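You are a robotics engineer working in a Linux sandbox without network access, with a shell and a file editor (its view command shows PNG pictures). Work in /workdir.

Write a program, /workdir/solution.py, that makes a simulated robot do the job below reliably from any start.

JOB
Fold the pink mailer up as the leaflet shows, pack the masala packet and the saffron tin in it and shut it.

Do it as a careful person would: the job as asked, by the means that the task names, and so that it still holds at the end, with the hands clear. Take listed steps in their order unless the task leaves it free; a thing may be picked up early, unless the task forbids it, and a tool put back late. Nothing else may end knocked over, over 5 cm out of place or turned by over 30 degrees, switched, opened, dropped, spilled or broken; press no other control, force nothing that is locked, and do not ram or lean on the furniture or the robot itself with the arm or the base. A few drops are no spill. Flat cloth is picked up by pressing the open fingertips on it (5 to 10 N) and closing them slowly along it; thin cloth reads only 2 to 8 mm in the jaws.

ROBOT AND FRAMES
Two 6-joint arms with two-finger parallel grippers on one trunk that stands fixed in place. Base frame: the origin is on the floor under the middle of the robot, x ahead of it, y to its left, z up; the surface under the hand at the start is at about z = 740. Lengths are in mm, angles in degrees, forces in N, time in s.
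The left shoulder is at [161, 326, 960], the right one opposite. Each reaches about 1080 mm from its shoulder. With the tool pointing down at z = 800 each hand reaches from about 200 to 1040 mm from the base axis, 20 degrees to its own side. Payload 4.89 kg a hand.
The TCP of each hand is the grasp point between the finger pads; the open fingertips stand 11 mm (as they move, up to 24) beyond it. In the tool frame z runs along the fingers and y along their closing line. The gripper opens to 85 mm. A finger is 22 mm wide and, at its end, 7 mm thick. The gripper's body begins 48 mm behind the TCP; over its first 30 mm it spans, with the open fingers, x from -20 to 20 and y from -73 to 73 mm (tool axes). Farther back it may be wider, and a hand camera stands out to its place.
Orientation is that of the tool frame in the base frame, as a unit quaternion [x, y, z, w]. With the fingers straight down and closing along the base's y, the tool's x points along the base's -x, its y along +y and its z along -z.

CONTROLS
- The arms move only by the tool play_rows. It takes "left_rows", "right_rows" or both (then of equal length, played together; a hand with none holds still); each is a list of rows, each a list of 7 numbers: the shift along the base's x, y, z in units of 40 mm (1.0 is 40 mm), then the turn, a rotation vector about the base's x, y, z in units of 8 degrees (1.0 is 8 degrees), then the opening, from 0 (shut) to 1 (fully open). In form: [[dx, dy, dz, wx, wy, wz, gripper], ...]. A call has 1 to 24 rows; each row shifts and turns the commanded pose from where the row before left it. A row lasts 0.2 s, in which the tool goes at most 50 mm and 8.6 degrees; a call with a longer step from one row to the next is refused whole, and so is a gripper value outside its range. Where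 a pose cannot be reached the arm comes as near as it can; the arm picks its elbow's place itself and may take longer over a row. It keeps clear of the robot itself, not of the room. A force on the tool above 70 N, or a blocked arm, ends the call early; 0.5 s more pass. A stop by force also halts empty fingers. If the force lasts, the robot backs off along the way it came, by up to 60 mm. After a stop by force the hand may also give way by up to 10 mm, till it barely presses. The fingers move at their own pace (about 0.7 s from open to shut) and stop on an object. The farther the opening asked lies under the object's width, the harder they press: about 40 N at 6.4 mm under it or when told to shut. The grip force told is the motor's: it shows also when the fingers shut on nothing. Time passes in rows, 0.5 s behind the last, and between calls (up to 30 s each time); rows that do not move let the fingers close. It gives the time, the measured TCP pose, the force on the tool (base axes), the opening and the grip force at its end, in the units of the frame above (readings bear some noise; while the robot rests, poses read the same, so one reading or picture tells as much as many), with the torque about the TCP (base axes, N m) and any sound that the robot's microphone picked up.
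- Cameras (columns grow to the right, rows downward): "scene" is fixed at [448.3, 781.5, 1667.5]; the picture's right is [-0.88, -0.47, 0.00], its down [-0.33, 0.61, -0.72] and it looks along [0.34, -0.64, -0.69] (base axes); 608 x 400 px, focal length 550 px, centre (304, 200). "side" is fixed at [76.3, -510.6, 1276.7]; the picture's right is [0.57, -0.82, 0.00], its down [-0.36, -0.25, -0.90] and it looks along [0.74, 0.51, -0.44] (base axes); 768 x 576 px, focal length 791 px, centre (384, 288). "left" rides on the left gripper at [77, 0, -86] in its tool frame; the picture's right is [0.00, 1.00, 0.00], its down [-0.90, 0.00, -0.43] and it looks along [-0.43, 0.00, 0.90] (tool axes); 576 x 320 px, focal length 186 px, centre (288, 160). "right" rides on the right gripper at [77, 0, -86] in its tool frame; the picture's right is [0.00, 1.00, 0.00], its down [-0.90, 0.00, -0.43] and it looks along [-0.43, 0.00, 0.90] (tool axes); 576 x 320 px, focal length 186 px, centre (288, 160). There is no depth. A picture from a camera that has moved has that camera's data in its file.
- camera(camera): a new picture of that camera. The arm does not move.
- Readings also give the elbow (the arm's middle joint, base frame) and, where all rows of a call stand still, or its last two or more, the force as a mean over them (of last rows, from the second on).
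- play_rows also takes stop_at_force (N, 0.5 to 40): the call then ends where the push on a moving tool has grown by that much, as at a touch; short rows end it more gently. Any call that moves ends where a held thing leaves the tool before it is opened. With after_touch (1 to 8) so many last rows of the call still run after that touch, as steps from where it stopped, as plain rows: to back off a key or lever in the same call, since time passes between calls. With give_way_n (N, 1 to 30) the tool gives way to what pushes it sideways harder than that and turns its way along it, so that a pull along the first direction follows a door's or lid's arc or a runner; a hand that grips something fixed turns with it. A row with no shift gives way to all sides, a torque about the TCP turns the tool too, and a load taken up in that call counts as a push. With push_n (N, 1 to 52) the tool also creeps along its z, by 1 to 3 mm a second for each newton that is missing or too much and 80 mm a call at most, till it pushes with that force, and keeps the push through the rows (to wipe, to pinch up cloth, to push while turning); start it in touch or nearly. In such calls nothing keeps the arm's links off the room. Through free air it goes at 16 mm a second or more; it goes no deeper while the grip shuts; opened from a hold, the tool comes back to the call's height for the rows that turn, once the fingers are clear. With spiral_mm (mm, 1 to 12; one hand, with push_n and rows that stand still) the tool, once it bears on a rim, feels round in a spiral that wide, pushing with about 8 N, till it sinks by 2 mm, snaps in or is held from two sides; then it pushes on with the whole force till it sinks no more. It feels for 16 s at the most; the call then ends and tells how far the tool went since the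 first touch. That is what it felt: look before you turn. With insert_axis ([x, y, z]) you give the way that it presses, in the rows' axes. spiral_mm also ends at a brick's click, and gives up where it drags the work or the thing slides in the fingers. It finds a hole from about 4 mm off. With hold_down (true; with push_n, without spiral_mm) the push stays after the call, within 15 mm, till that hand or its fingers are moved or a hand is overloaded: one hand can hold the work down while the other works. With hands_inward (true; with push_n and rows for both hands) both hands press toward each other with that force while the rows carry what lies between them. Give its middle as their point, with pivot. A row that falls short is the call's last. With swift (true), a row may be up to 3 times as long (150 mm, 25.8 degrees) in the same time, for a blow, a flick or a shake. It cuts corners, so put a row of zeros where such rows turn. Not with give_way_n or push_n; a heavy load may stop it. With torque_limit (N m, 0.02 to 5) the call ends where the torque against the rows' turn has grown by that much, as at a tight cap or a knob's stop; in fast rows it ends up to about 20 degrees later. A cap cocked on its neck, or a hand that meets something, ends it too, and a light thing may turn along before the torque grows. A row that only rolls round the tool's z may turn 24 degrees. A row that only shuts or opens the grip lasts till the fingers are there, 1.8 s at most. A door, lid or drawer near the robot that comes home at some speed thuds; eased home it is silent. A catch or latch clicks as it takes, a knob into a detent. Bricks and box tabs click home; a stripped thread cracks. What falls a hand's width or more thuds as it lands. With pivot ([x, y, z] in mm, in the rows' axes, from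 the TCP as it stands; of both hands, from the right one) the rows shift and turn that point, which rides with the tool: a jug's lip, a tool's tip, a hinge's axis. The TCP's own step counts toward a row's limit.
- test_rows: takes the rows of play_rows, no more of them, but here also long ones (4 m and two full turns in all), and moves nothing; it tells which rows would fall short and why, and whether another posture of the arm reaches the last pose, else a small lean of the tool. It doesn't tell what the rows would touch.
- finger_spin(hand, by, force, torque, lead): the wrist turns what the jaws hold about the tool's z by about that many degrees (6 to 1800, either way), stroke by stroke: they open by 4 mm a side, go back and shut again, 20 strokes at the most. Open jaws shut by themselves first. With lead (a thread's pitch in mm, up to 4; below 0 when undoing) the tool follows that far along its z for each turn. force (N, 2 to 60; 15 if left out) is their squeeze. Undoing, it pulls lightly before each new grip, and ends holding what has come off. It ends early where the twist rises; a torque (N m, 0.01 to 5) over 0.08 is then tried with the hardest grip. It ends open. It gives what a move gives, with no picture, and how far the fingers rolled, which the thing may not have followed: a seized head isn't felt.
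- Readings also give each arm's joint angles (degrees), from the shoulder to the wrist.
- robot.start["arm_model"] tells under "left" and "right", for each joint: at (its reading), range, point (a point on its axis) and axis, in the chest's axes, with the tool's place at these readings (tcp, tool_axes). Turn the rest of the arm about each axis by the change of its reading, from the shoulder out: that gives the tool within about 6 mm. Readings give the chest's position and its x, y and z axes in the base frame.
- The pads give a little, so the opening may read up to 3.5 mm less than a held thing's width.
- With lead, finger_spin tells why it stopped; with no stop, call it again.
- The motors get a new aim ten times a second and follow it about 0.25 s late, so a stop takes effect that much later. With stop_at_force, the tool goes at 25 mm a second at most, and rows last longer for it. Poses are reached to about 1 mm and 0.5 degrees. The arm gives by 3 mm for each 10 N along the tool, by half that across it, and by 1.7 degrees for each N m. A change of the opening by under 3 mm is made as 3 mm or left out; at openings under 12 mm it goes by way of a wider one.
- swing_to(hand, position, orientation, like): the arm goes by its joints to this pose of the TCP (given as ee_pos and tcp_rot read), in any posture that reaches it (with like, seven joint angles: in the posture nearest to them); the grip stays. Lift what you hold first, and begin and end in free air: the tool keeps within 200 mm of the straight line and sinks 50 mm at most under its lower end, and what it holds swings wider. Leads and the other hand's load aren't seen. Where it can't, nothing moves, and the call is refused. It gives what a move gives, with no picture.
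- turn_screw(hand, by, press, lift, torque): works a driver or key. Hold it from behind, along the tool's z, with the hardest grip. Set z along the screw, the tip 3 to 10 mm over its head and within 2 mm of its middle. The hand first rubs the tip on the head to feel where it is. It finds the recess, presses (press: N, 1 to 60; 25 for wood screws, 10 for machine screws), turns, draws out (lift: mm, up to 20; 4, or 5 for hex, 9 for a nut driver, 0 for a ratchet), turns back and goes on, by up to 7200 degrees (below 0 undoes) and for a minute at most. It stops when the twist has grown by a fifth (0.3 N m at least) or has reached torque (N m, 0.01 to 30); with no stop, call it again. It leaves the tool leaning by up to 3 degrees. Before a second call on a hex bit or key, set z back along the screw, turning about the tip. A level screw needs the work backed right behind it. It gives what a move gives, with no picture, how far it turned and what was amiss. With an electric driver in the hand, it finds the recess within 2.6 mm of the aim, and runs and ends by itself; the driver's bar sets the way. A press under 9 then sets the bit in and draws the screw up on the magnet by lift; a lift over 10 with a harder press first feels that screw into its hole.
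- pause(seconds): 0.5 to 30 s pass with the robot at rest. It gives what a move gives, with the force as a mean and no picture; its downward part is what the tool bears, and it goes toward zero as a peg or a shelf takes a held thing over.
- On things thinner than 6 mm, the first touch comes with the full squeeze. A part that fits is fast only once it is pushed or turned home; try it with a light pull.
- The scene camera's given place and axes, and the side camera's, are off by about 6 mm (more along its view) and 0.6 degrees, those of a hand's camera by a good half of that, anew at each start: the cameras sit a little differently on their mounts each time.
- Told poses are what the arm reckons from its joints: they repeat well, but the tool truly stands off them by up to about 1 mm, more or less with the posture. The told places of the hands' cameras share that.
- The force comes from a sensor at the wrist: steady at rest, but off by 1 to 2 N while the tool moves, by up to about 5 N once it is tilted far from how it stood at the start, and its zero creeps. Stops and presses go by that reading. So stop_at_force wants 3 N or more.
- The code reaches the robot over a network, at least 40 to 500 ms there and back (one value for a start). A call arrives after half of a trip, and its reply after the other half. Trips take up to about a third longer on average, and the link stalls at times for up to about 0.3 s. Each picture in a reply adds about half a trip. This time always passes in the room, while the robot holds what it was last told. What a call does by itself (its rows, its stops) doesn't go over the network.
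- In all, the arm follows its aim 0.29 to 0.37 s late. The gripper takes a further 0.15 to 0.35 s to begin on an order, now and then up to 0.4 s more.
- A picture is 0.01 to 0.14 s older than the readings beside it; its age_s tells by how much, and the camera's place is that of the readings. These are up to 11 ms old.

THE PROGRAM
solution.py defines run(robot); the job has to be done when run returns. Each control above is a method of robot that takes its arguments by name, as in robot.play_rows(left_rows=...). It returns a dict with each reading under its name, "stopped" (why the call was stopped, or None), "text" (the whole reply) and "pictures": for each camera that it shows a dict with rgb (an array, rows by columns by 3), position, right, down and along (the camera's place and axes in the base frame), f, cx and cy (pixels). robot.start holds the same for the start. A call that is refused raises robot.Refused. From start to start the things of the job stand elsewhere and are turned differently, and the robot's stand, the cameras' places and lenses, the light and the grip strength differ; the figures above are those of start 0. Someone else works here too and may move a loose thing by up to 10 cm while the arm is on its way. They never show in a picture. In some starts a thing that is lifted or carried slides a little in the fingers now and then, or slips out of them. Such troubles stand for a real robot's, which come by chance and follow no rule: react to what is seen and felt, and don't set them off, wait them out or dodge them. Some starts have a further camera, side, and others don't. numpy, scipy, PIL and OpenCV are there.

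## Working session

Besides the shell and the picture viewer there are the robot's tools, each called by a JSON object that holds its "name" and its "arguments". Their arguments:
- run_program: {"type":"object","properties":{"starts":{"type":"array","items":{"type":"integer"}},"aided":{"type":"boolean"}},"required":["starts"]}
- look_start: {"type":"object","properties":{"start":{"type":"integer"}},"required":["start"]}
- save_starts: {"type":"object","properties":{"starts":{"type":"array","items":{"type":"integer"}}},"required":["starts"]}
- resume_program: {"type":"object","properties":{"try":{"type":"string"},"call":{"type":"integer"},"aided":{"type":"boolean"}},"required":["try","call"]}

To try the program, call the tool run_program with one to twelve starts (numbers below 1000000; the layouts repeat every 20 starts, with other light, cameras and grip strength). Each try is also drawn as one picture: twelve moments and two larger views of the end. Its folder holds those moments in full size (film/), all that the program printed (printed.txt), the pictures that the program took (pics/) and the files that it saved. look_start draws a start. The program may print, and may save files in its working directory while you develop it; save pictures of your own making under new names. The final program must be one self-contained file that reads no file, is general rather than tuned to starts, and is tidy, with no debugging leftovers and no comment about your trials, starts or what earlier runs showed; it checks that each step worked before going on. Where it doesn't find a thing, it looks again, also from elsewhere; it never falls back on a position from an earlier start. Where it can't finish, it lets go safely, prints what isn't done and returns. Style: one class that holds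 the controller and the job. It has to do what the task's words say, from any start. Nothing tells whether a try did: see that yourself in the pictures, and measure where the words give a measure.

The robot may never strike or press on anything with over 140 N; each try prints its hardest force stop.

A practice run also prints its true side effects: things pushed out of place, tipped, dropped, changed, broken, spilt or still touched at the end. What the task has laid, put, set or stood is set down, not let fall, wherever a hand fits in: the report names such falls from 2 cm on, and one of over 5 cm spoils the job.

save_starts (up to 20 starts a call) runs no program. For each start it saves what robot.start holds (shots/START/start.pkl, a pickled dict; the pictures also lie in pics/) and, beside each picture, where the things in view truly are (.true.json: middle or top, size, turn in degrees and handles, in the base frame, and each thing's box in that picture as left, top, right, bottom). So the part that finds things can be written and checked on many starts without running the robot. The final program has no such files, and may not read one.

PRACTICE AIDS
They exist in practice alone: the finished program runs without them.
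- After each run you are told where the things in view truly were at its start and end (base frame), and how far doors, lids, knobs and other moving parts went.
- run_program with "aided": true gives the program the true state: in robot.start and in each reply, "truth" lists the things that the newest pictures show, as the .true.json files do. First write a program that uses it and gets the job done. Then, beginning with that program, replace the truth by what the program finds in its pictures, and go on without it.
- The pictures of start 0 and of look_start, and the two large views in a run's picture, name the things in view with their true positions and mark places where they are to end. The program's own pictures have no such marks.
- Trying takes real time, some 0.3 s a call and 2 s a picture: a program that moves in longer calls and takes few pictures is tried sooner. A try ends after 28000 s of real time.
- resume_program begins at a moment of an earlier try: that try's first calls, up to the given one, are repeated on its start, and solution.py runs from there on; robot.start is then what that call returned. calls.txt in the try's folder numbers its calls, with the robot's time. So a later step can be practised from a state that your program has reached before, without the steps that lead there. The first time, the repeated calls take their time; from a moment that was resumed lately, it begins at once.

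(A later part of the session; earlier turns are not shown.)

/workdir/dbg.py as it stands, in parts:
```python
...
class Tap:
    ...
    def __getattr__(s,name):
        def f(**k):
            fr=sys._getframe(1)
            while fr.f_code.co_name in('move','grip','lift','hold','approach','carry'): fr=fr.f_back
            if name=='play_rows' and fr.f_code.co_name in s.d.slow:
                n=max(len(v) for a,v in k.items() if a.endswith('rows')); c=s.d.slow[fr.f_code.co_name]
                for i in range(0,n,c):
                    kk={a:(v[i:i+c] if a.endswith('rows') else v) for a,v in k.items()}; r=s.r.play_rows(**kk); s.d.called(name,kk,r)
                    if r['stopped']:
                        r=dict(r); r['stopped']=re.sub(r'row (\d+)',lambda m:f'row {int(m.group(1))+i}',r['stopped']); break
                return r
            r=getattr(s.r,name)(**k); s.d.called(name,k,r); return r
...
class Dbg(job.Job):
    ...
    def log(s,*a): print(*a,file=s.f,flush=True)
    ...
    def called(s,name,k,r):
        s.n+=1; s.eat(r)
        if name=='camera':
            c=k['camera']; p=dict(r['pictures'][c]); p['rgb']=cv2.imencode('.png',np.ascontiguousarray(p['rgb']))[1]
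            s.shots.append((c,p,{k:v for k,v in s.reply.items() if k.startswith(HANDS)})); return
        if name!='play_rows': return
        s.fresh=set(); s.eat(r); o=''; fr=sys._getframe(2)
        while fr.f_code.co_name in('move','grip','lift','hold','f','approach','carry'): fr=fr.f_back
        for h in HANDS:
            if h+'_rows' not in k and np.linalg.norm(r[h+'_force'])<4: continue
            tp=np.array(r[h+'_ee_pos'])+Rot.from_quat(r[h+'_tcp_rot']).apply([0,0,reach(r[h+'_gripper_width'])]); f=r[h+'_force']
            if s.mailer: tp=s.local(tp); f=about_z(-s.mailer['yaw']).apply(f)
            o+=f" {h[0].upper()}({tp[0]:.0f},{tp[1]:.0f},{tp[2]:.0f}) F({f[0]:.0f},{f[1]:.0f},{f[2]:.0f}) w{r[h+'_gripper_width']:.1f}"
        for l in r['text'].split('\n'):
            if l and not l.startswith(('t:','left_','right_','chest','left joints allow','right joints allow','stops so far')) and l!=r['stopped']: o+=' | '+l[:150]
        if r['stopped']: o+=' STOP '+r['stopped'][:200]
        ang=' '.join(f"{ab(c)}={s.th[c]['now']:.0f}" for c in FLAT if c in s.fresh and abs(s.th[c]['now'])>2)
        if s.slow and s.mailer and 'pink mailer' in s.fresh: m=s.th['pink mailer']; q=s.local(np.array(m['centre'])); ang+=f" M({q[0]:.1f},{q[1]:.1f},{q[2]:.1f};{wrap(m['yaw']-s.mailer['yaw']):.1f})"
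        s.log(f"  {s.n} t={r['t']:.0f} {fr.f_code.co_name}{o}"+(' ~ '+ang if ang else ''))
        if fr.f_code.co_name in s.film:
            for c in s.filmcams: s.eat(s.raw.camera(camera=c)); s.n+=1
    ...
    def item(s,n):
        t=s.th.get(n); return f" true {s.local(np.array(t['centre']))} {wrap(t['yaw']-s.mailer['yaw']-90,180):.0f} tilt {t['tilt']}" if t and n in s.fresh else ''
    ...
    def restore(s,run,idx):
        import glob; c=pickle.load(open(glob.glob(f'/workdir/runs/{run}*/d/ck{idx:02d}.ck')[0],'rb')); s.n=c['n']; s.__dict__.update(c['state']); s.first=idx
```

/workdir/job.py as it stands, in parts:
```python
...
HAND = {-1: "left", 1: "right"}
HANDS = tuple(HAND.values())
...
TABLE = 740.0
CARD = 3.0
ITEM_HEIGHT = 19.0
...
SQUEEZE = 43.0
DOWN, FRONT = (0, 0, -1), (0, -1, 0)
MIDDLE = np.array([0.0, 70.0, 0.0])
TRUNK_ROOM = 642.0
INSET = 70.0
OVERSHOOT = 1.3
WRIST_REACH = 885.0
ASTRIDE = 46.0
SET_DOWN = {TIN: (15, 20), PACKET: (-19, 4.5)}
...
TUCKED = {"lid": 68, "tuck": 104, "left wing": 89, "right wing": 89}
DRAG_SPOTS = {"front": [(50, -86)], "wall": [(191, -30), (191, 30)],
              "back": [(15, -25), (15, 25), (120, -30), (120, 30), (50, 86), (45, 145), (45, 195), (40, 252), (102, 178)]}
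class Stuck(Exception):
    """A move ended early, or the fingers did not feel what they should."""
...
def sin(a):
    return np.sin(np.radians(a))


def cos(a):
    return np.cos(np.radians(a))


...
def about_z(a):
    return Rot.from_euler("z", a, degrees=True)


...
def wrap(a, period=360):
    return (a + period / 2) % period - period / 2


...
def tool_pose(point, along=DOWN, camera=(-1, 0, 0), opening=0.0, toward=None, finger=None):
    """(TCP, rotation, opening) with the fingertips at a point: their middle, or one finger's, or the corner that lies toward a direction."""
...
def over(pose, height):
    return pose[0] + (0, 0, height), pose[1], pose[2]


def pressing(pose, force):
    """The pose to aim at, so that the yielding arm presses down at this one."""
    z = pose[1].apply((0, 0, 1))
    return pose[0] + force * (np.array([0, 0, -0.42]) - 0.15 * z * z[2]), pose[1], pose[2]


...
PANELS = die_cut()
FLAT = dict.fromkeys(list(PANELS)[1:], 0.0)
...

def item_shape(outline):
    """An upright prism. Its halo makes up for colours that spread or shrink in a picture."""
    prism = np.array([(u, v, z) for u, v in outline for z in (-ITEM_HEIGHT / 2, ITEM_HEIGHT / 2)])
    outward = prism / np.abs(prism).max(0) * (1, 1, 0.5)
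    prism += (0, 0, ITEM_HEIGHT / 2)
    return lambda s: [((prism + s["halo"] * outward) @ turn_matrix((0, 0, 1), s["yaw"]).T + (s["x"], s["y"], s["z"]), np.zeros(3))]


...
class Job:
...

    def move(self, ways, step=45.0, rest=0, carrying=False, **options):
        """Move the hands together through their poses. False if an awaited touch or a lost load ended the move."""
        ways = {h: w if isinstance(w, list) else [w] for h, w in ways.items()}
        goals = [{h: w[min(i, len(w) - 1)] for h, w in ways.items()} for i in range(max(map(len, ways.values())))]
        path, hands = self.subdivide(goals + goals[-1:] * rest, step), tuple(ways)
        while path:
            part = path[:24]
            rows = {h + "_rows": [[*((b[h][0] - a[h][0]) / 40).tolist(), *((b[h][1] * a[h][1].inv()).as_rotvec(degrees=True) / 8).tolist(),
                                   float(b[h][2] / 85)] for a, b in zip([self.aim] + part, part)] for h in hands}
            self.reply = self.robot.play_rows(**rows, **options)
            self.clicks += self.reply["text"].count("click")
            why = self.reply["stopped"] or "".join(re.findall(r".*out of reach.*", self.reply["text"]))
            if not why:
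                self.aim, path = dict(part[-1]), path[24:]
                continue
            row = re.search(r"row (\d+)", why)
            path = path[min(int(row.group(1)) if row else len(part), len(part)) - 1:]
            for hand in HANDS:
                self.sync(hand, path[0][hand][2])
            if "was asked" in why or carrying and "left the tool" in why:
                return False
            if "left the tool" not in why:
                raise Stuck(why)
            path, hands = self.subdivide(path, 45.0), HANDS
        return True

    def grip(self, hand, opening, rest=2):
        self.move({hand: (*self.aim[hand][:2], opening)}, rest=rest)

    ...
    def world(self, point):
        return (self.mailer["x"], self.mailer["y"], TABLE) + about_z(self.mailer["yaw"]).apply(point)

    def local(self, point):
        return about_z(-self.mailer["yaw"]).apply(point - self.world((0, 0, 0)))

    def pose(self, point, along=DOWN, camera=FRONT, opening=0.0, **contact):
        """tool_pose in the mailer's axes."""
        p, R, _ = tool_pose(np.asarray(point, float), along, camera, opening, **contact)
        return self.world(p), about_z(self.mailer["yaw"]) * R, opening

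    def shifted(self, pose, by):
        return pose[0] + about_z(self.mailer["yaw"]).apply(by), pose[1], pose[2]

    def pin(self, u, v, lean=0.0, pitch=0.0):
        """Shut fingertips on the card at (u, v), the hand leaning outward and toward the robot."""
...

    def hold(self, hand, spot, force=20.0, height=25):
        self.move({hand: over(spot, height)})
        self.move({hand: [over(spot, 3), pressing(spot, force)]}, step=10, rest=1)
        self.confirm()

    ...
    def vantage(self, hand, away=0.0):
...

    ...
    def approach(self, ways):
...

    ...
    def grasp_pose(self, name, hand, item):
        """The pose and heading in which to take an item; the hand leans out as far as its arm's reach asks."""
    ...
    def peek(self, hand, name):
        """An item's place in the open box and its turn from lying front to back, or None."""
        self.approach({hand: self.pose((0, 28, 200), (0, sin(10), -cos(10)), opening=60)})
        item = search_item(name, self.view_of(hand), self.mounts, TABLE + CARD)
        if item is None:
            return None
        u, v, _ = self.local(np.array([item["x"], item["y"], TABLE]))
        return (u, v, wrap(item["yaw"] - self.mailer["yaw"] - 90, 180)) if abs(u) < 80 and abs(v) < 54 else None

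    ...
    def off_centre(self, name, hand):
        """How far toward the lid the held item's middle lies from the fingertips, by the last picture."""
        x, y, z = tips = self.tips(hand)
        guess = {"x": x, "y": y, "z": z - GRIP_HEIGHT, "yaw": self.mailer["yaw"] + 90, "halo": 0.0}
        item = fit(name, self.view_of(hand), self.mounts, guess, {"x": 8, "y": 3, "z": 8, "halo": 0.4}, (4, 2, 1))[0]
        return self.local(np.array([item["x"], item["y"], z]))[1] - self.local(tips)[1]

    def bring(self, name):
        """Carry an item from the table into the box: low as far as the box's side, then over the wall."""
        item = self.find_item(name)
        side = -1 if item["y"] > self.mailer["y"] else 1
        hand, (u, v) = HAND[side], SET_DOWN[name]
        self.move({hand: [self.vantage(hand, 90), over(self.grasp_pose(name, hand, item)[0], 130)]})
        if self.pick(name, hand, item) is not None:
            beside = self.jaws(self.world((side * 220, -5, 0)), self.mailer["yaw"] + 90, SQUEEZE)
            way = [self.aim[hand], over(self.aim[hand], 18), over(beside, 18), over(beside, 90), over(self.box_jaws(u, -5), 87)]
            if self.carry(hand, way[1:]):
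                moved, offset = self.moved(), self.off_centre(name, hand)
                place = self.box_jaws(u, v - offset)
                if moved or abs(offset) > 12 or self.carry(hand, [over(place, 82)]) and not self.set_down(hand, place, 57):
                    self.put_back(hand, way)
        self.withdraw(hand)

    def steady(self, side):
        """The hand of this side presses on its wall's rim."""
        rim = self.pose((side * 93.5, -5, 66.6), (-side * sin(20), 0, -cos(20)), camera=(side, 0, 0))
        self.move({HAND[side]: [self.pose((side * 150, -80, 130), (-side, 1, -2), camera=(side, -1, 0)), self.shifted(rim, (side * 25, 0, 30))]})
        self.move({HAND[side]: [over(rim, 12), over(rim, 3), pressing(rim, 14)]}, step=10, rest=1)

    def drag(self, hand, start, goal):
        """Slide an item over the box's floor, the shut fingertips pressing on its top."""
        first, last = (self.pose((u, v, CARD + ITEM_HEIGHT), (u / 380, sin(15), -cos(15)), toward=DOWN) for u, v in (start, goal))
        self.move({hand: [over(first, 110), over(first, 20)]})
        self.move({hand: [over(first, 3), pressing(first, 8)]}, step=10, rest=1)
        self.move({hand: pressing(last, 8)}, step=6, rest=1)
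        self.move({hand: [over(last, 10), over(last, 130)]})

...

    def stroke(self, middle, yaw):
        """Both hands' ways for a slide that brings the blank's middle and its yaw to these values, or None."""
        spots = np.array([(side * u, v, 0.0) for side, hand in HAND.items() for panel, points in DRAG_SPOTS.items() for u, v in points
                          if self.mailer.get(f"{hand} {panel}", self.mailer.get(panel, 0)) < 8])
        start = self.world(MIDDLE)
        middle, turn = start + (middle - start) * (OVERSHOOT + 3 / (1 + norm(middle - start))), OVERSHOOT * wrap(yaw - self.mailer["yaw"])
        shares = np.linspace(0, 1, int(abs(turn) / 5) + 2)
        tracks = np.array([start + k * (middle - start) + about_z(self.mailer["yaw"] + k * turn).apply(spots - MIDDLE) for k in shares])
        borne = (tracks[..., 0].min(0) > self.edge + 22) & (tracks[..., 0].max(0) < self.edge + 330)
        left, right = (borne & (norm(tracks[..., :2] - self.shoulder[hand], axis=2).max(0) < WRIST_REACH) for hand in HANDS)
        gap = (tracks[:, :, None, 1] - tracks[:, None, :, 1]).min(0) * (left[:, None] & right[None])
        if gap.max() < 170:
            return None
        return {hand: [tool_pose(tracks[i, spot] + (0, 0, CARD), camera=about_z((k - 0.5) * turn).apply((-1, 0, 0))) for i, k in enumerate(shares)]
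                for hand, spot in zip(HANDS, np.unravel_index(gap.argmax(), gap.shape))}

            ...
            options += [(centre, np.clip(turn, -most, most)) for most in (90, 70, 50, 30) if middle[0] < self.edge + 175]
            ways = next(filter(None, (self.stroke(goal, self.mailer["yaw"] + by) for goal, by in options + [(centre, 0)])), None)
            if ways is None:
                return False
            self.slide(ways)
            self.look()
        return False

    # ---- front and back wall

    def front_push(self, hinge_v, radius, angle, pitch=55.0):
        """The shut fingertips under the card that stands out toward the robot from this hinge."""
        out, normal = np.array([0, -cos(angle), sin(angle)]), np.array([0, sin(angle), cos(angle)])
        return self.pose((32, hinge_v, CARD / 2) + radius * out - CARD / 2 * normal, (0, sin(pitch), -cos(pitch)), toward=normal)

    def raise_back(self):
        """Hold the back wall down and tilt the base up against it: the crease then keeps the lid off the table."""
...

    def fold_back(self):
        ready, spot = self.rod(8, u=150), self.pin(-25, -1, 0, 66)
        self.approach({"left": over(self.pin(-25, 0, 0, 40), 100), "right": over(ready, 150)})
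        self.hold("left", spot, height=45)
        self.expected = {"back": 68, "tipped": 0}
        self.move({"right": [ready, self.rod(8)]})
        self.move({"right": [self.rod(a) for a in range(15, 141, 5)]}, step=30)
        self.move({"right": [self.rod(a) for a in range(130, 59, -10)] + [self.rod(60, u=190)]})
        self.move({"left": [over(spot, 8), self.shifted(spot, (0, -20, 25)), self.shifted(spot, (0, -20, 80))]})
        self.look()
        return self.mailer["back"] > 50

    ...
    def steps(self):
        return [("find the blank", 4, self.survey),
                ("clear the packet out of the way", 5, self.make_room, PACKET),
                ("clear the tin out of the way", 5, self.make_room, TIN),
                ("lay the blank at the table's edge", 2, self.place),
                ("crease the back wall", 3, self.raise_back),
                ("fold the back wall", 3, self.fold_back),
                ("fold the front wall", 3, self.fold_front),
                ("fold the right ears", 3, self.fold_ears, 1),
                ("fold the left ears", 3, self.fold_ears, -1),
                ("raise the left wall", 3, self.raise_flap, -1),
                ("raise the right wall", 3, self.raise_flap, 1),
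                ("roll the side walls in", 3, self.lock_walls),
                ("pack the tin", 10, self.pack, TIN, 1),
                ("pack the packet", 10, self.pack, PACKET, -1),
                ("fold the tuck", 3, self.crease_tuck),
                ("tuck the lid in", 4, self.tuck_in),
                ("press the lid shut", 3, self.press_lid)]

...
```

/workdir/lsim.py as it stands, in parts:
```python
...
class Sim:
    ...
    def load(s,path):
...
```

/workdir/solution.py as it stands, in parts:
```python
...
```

```bash
cd /workdir && python - <<'E'
s=open('job.py').read()
a=s.index("    def stroke(self, middle, yaw):"); b=s.index("    # ---- front and back wall")
new='''    def stroke(self, shift, turn):
        """Both hands' ways for a slide that shifts the blank's middle and turns it by so much, or None."""
        spots = np.array([(side * u, v, 0.0) for side, hand in HAND.items() for panel, points in DRAG_SPOTS.items() for u, v in points
                          if self.mailer.get(f"{hand} {panel}", self.mailer.get(panel, 0)) < 8])
        shift, turn = shift * (OVERSHOOT + 3 / (1 + norm(shift))), OVERSHOOT * turn
        shares = np.linspace(0, 1, int(abs(turn) / 5) + 2)
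        turns = [about_z(self.mailer["yaw"] + k * turn) for k in shares]
        tracks = np.array([self.world(MIDDLE) + k * shift + R.apply(spots - MIDDLE) for k, R in zip(shares, turns)])
        slips = SLIP * sum(R.inv().apply(leg) for R, leg in zip(turns, np.diff(tracks, axis=0)))
        borne = [all(map(on_blank, np.linspace(spot, spot + slip, 8))) for spot, slip in zip(spots, slips)]
        borne &= (tracks[..., 0].min(0) > self.edge + 22) & (tracks[..., 0].max(0) < self.edge + 330)
        left, right = (borne & (norm(tracks[..., :2] - self.shoulder[hand], axis=2).max(0) < WRIST_REACH) for hand in HANDS)
        gap = (tracks[:, :, None, 1] - tracks[:, None, :, 1]).min(0) * (left[:, None] & right[None])
        if gap.max() < 170:
            return None
        return {hand: [tool_pose(tracks[i, spot] + (0, 0, CARD), camera=about_z((k - 0.5) * turn).apply((-1, 0, 0))) for i, k in enumerate(shares)]
                for hand, spot in zip(HANDS, np.unravel_index(gap.argmax(), gap.shape))}

    def slide(self, ways):
        self.approach({h: [over(w[0], 130), over(w[0], 30)] for h, w in ways.items()})
        self.press({h: w[0] for h, w in ways.items()}, 12)
        self.move({h: [pressing(p, 12) for p in w[1:]] for h, w in ways.items()}, step=14, rest=1)
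        self.move({h: [over(w[-1], 8), over(w[-1], 130)] for h, w in ways.items()})

    def place(self, slack=1.0, nearest=TRUNK_ROOM):
        """Slide the blank, stroke by stroke, until it lies square with its base just inside the table's edge, but no nearer than this x."""
        x = self.edge + np.clip(nearest - self.edge, 20, 75)
        for _ in range(14):
            turn, middle = wrap(-90 - self.mailer["yaw"]), self.world(MIDDLE)
            if abs(self.mailer["x"] - x) + 3.5 * abs(turn) < 7 * slack and abs(self.mailer["y"]) < 25 * slack:
                return True
            home, centre = (x + MIDDLE[1], 0, TABLE) - middle, (self.edge + 140, 0, TABLE) - middle
            options = [(home, turn)] * (abs(turn) < 50) + [(centre, np.clip(turn, -90, 90))] * (centre[0] > -35) + [(centre, 0)]
            ways = next(filter(None, (self.stroke(share * shift, share * by) for shift, by in options for share in (1, 0.75, 0.5, 0.3))), None)
            if ways is None:
                return False
            self.slide(ways)
            self.look()
        return False

'''
new=new.replace("[(home, turn)] * (abs(turn) < 50) + [(centre, np.clip(turn, -90, 90))] * (centre[0] > -35) + [(centre, 0)]","[(home, turn)] if abs(turn) < 50 else []\n            options += [(centre, np.clip(turn, -90, 90)), (centre, 0)] if centre[0] > -35 else [(centre, 0)]")
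s=s[:a]+new+s[b:]
s=s.replace('''def item_shape(outline):''','''def on_blank(point):
    return any(cv2.pointPolygonTest(np.float32(outline), point[:2], True) > -2 for *_, outline in PANELS.values())


def item_shape(outline):''')
s=s.replace("OVERSHOOT = 1.3\n","OVERSHOOT = 1.3\nSLIP = 0.45\n")
s=s.replace('''    def hold(self, hand, spot, force=20.0, height=25):
        self.move({hand: over(spot, height)})
        self.move({hand: [over(spot, 3), pressing(spot, force)]}, step=10, rest=1)
''','''    def press(self, spots, force):
        """From just above them, land gently on these spots and press on them."""
        self.move({hand: [over(spot, 3), over(spot, 1), pressing(spot, force)] for hand, spot in spots.items()}, step=10, rest=1)

    def hold(self, hand, spot, force=20.0, height=25):
        self.move({hand: over(spot, height)})
        self.press({hand: spot}, force)
''')
s=s.replace('''self.shifted(rim, (side * 25, 0, 30))]})
        self.move({HAND[side]: [over(rim, 12), over(rim, 3), pressing(rim, 14)]}, step=10, rest=1)
''','''self.shifted(rim, (side * 25, 0, 30))]})
        self.move({HAND[side]: over(rim, 12)}, step=15)
        self.press({HAND[side]: rim}, 14)
''')
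s=s.replace("        self.move({hand: [over(first, 3), pressing(first, 8)]}, step=10, rest=1)\n","        self.press({hand: first}, 8)\n")
s=s.replace('''("lay the blank at the table's edge", 2, self.place)''','''("lay the blank at the table's edge", 5, self.place)''')
open('job.py','w').write(s)
E
sed -i "s/('move','grip','lift','hold','approach','carry')/('move','grip','lift','hold','approach','carry','press')/; s/('move','grip','lift','hold','f','approach','carry')/('move','grip','lift','hold','f','approach','carry','press')/" dbg.py
cat > pm.py <<'E'
import glob,json,pickle,sys,time,numpy as np,job
from job import *
rng=np.random.default_rng(1)
class M(Job):
    def __init__(s,m,edge):
        s.mailer={**FLAT,'tipped':0,**m}; s.edge=edge; s.n=0; s.shoulder={'left':np.array([60,420.]),'right':np.array([60,-420.])}; s.off=0; s.tr=[]
    def look(s): pass
    def slide(s,ways):
        s.n+=1; f=1-np.clip(rng.normal(.26,.07,2),.1,.45)
        T=np.array([[p[0][:2] for p in ways[h]] for h in HANDS]); P=T[:,0].copy()
        for k in range(1,T.shape[1]):
            Q=P+(T[:,k]-T[:,k-1])*f[:,None]; a,b=P[1]-P[0],Q[1]-Q[0]; d=np.degrees(np.arctan2(b[1],b[0])-np.arctan2(a[1],a[0])); d=wrap(d)
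            R=about_z(d); c=np.array([s.mailer['x'],s.mailer['y']]); c=Q.mean(0)+R.apply([*(c-P.mean(0)),0])[:2]
            s.mailer.update(x=c[0],y=c[1],yaw=s.mailer['yaw']+d); P=T[:,k].copy()
        s.off+=sum(not on_blank(s.local(np.array([*p,TABLE]))) for p in P); s.tr.append((round(s.mailer['x']-s.edge),round(s.mailer['y']),round(wrap(s.mailer['yaw']))))
lay=[]
for d in sorted(glob.glob('runs/04[12]_*')):
    c=pickle.load(open(d+'/d/01_survey.pkl','rb')); lay.append(({k:c['mailer'][k] for k in('x','y','yaw')},c['edge']))
print(sorted({round(e) for _,e in lay}))
t=time.time(); N=[]
for m,e in lay:
    j=M(m,e); ok=j.place(); N.append(j.n); print(round(m['yaw']),round(e),ok,j.n,j.off,end=' | ')
print(); res=[]
for i in range(250):
    e=rng.choice([568,624,671]); yaw=rng.uniform(-180,180); mid=np.array([e+rng.uniform(150,290),rng.uniform(-200,200),0]); c=mid-about_z(yaw).apply(MIDDLE)
    j=M(dict(x=c[0],y=c[1],yaw=yaw),e); ok=j.place() or j.place(); res.append((ok,j.n,j.off))
    if not ok or j.n>11: print(ok,e,round(c[0]-e),round(c[1]),round(yaw),j.tr[:14])
res=np.array(res); print(res.mean(0),res.max(0),time.time()-t)
E
python pm.py 2>&1 | cut -c1-330 | tail -30
```

```text
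[568, 570, 622, 624, 672]
175 568 True 4 0 | -112 624 True 2 0 | -12 570 True 3 0 | 49 622 True 5 0 | -73 624 True 1 0 | 176 570 True 4 0 | -123 570 True 1 0 | 57 622 True 6 0 | -81 570 True 1 0 | -113 568 True 2 0 | -112 624 True 2 0 | 32 672 True 4 0 | -120 568 True 2 0 | -66 570 True 2 0 | 131 622 True 5 0 | -63 622 True 2 0 | -69 624 True 3 0 | -114 
False 568 339 -152 124 []
False 671 288 -215 54 []
False 671 343 193 118 []
False 671 142 252 -154 []
False 624 240 253 -158 []
False 671 220 128 21 []
False 624 321 217 144 []
False 671 260 -253 30 []
False 671 281 146 45 []
False 671 255 85 -8 []
False 624 214 -253 -17 []
False 671 318 -94 139 []
False 671 171 -244 -49 []
False 671 276 210 178 []
False 624 357 -84 85 []
False 671 261 -199 5 []
False 671 236 111 2 []
False 671 289 -148 136 []
False 624 222 -147 -125 []
False 624 318 -188 89 []
False 671 271 -98 -15 []
[0.916 3.608 0.004] [1 9 1] 9.116698026657104
```

```bash
cd /workdir && python - <<'E'
s=open('pm.py').read()
s=s.replace("e=rng.choice([568,624,671]); yaw=rng.uniform(-180,180); mid=np.array([e+rng.uniform(150,290),rng.uniform(-200,200),0]); c=mid-about_z(yaw).apply(MIDDLE)",
"m,e=lay[i%len(lay)]; a=rng.uniform(0,360); r=rng.uniform(50,100); yaw=m['yaw']+rng.uniform(-15,15); c=(m['x']+r*cos(a),m['y']+r*sin(a))")
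s=s.replace("range(250)","range(500)")
open('pm.py','w').write(s)
E
python pm.py 2>&1 | cut -c1-330 | tail -n +3 | tail -30; python - <<'E'
import json,glob,numpy as np
o=[]
for s in range(20):
    for f in glob.glob(f'/workdir/shots/{s}/**/*.true.json',recursive=True):
        t=[x for x in json.load(open(f)) if x['name']=='pink mailer'] if isinstance(json.load(open(f)),list) else None
        if t: c,y=t[0]['centre'],np.radians(t[0]['yaw']); o.append((s,round(c[0]-70*np.sin(y)),round(c[1]+70*np.cos(y)),t[0]['yaw'])); break
print(o)
E
```

```text
False 570.5 228 -235 -20 []
False 570.5 315 -179 -18 []
False 570.5 258 -230 -16 []
False 570.5 252 -242 -19 []
[0.992 2.886 0.   ] [1 7 0] 11.833558559417725
[]
```

```bash
cd /workdir && python - <<'E'
s=open('job.py').read()
def rep(a,b):
    global s
    assert s.count(a)==1,(a,s.count(a)); s=s.replace(a,b)
rep('''DRAG_SPOTS = {"front": [(50, -86)], "wall": [(191, -30), (191, 30)],''','''DRAG_SPOTS = {"base": [(24, 0)], "front": [(50, -86)], "wall": [(191, -30), (191, 30)],''')
rep('''            if ways is None:
                return False
            self.slide(ways)
            self.look()
        return False
''','''            if ways is None:
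                break
            self.slide(ways)
            self.look()
        raise Stuck("the blank does not come to the table's edge")
''')
rep('''    def fold_back(self):
''','''    def fold_back(self):
        self.place(4)
''')
rep('''        hand, (u, v) = HAND[side], SET_DOWN[name]
        self.move({hand: [self.vantage(hand, 90), over(self.grasp_pose(name, hand, item)[0], 130)]})
''','''        hand, (u, v) = HAND[side], SET_DOWN[name]
        across, along = self.spot_of(item)
        if abs(across) < 170 and abs(along) < 120:
            return self.drag(hand, (across, along), (side * 250, np.clip(along, -10, 10)))
        self.move({hand: [self.vantage(hand, 90), over(self.grasp_pose(name, hand, item)[0], 130)]})
''')
rep('''        u, v, _ = self.local(np.array([item["x"], item["y"], TABLE]))
        return (u, v, wrap''','''        u, v = self.spot_of(item)
        return (u, v, wrap''')
rep('''        return self.local(np.array([item["x"], item["y"], z]))[1] - self.local(tips)[1]''','''        return self.spot_of(item)[1] - self.local(tips)[1]''')
rep('''    def pose(self, point, along=DOWN, camera=FRONT''','''    def spot_of(self, item):
        return self.local(np.array([item["x"], item["y"], TABLE]))[:2]

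    def pose(self, point, along=DOWN, camera=FRONT''')
rep('''        """Slide an item over the box's floor, the shut fingertips pressing on its top."""
        first, last = (self.pose((u, v, CARD + ITEM_HEIGHT), (u / 380, sin(15), -cos(15)), toward=DOWN) for u, v in (start, goal))
''','''        """Slide an item in the box or beside it, the shut fingertips pressing on its top and the hand leaning away from the wall."""
        floor, lean = (CARD, 1 / 380) if abs(goal[0]) < 85 else (0, -1 / 600)
        first, last = (self.pose((u, v, floor + ITEM_HEIGHT), (u * lean, sin(15), -cos(15)), toward=DOWN) for u, v in (start, goal))
''')
open('job.py','w').write(s)
E
cat > flt2.py <<'E'
# fault injection (dev only)
from dbg import *
class Flt(Dbg):
    plan={}
    def attempt(s,what,tries,step,*a):
        idx=[x[0] for x in job.Job.steps(s)].index(what); s.armed=None; f=s.plan.get(idx)
        if f and f[0]=='shove': s.shove(idx,*f[1:])
        elif f: s.armed=list(f)
        super().attempt(what,tries,step,*a)
    def shove(s,idx,du,dv):
        s.log(f'!! SHOVE {idx} {du} {dv}'); h='left'; k=1.35
        if idx<14:
            p=s.pin(-14,0); s.move({h:[over(p,150),over(p,30)]}); s.press({h:p},12); q=s.shifted(p,(k*du,k*dv,0)); s.move({h:pressing(q,12)},step=14,rest=1)
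            s.move({h:[over(q,10),over(q,170)]})
        else:
            h=HAND[-int(np.sign(du))]; e=-np.sign(du)
            p=s.pose((e*125,-dv/4,25),(-e*sin(35),sin(15),-cos(35))); q=s.shifted(p,(du-e*25,0,0))
            s.move({h:[over(s.shifted(p,(e*40,-30,0)),100),p]}); s.move({h:q},step=10,rest=1); s.move({h:over(s.shifted(q,(e*30,-30,0)),100)})
        s.move({h:s.vantage(h)},rest=2)
    def move(s,ways,*a,**k):
        f=getattr(s,'armed',None); fr=sys._getframe(1)
        while fr.f_code.co_name in('move','grip','lift','hold','approach','carry','press'): fr=fr.f_back
        if f and f[0]=='drop' and fr.f_code.co_name=='bring' and k.get('carrying'):
            s.armed=None; (h,w),=ways.items(); a0,b0=w[-2],w[-1]; ua,ub=(s.local(p[0])[0] for p in (a0,b0)); t=(f[1]-ua)/(ub-ua)
            super().move({h:w[:-1]+[(a0[0]+t*(b0[0]-a0[0]),a0[1],a0[2])]},*a,**k); s.log(f'!! DROP {f[1]}'); s.grip(h,62); s.grip(h,SQUEEZE); return False
        if f and f[0]=='stuck' and fr.f_code.co_name==f[1]:
            f[2]-=1
            if f[2]==0:
                s.armed=None; part=f[3] if len(f)>3 else 1
                super().move({h:(w[:max(1,int(len(w)*part))] if isinstance(w,list) else w) for h,w in ways.items()},*a,**k); raise Stuck('INJECTED '+f[1])
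        return super().move(ways,*a,**k)
E
cat > sol_flt.py <<'E'
import sys; sys.path.insert(0,'/workdir')
from flt2 import *
def run(robot):
    st=int(re.search(r'start(\d+)',os.getcwd()).group(1)); cfg=eval(open('/workdir/resume.cfg').read()).get(st)
    d=Flt(robot); d.plan=eval(open('/workdir/faults.cfg').read()).get(st,{})
    if cfg and robot.start['t']>0: d.restore(f'{cfg[0]:03d}_start{st}',cfg[1])
    d.run()
E
cat > faults.cfg <<'E'
{52:{5:('shove',60,45),10:('shove',-60,60),12:('drop',135),14:('shove',85,40)},
 58:{4:('shove',-70,40),7:('shove',80,30),11:('shove',-70,60),13:('drop',-125),16:('shove',-80,40)},
 59:{6:('shove',70,50),9:('shove',60,70),12:('shove',80,40),13:('drop',-85),15:('shove',-85,-30)},
 60:{8:('shove',-90,20),12:('drop',80),13:('shove',-70,60),15:('stuck','tuck_in',3,0.6)},
 61:{5:('stuck','fold_back',4,0.6),7:('stuck','fold_ears',2,0.7),11:('stuck','square_walls',9),13:('drop',-45),15:('stuck','fold_wings',4,0.4)},
 62:{6:('stuck','fold_front',5,0.6),9:('stuck','raise_flap',2,0.7),12:('drop',45),14:('stuck','crease_tuck',4,0.6),15:('stuck','tuck_in',2)}}
E
cp sol_flt.py solution.py; sed -i "s/('move','grip','lift','hold','f','approach','carry','press')/('move','grip','lift','hold','f','approach','carry','press')/" dbg.py; python pm.py | tail -2 | cut -c1-200
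```

```text
[568, 570, 622, 624, 672]
175 568 True 4 0 | -112 624 True 2 0 | -12 570 True 3 0 | 49 622 True 5 0 | -73 624 True 1 0 | 176 570 True 4 0 | -123 570 True 1 0 | 57 622 True 6 0 | -81 570 True 1 0 | -113 568 True 2 0 | -112 624 Traceback (most recent call last):
  File "/workdir/pm.py", line 26, in <module>
    j=M(dict(x=c[0],y=c[1],yaw=yaw),e); ok=j.place() or j.place(); res.append((ok,j.n,j.off))
                                           ~~~~~~~^^
  File "/workdir/job.py", line 787, in place
    raise Stuck("the blank does not come to the table's edge")
job.Stuck: the blank does not come to the table's edge
```

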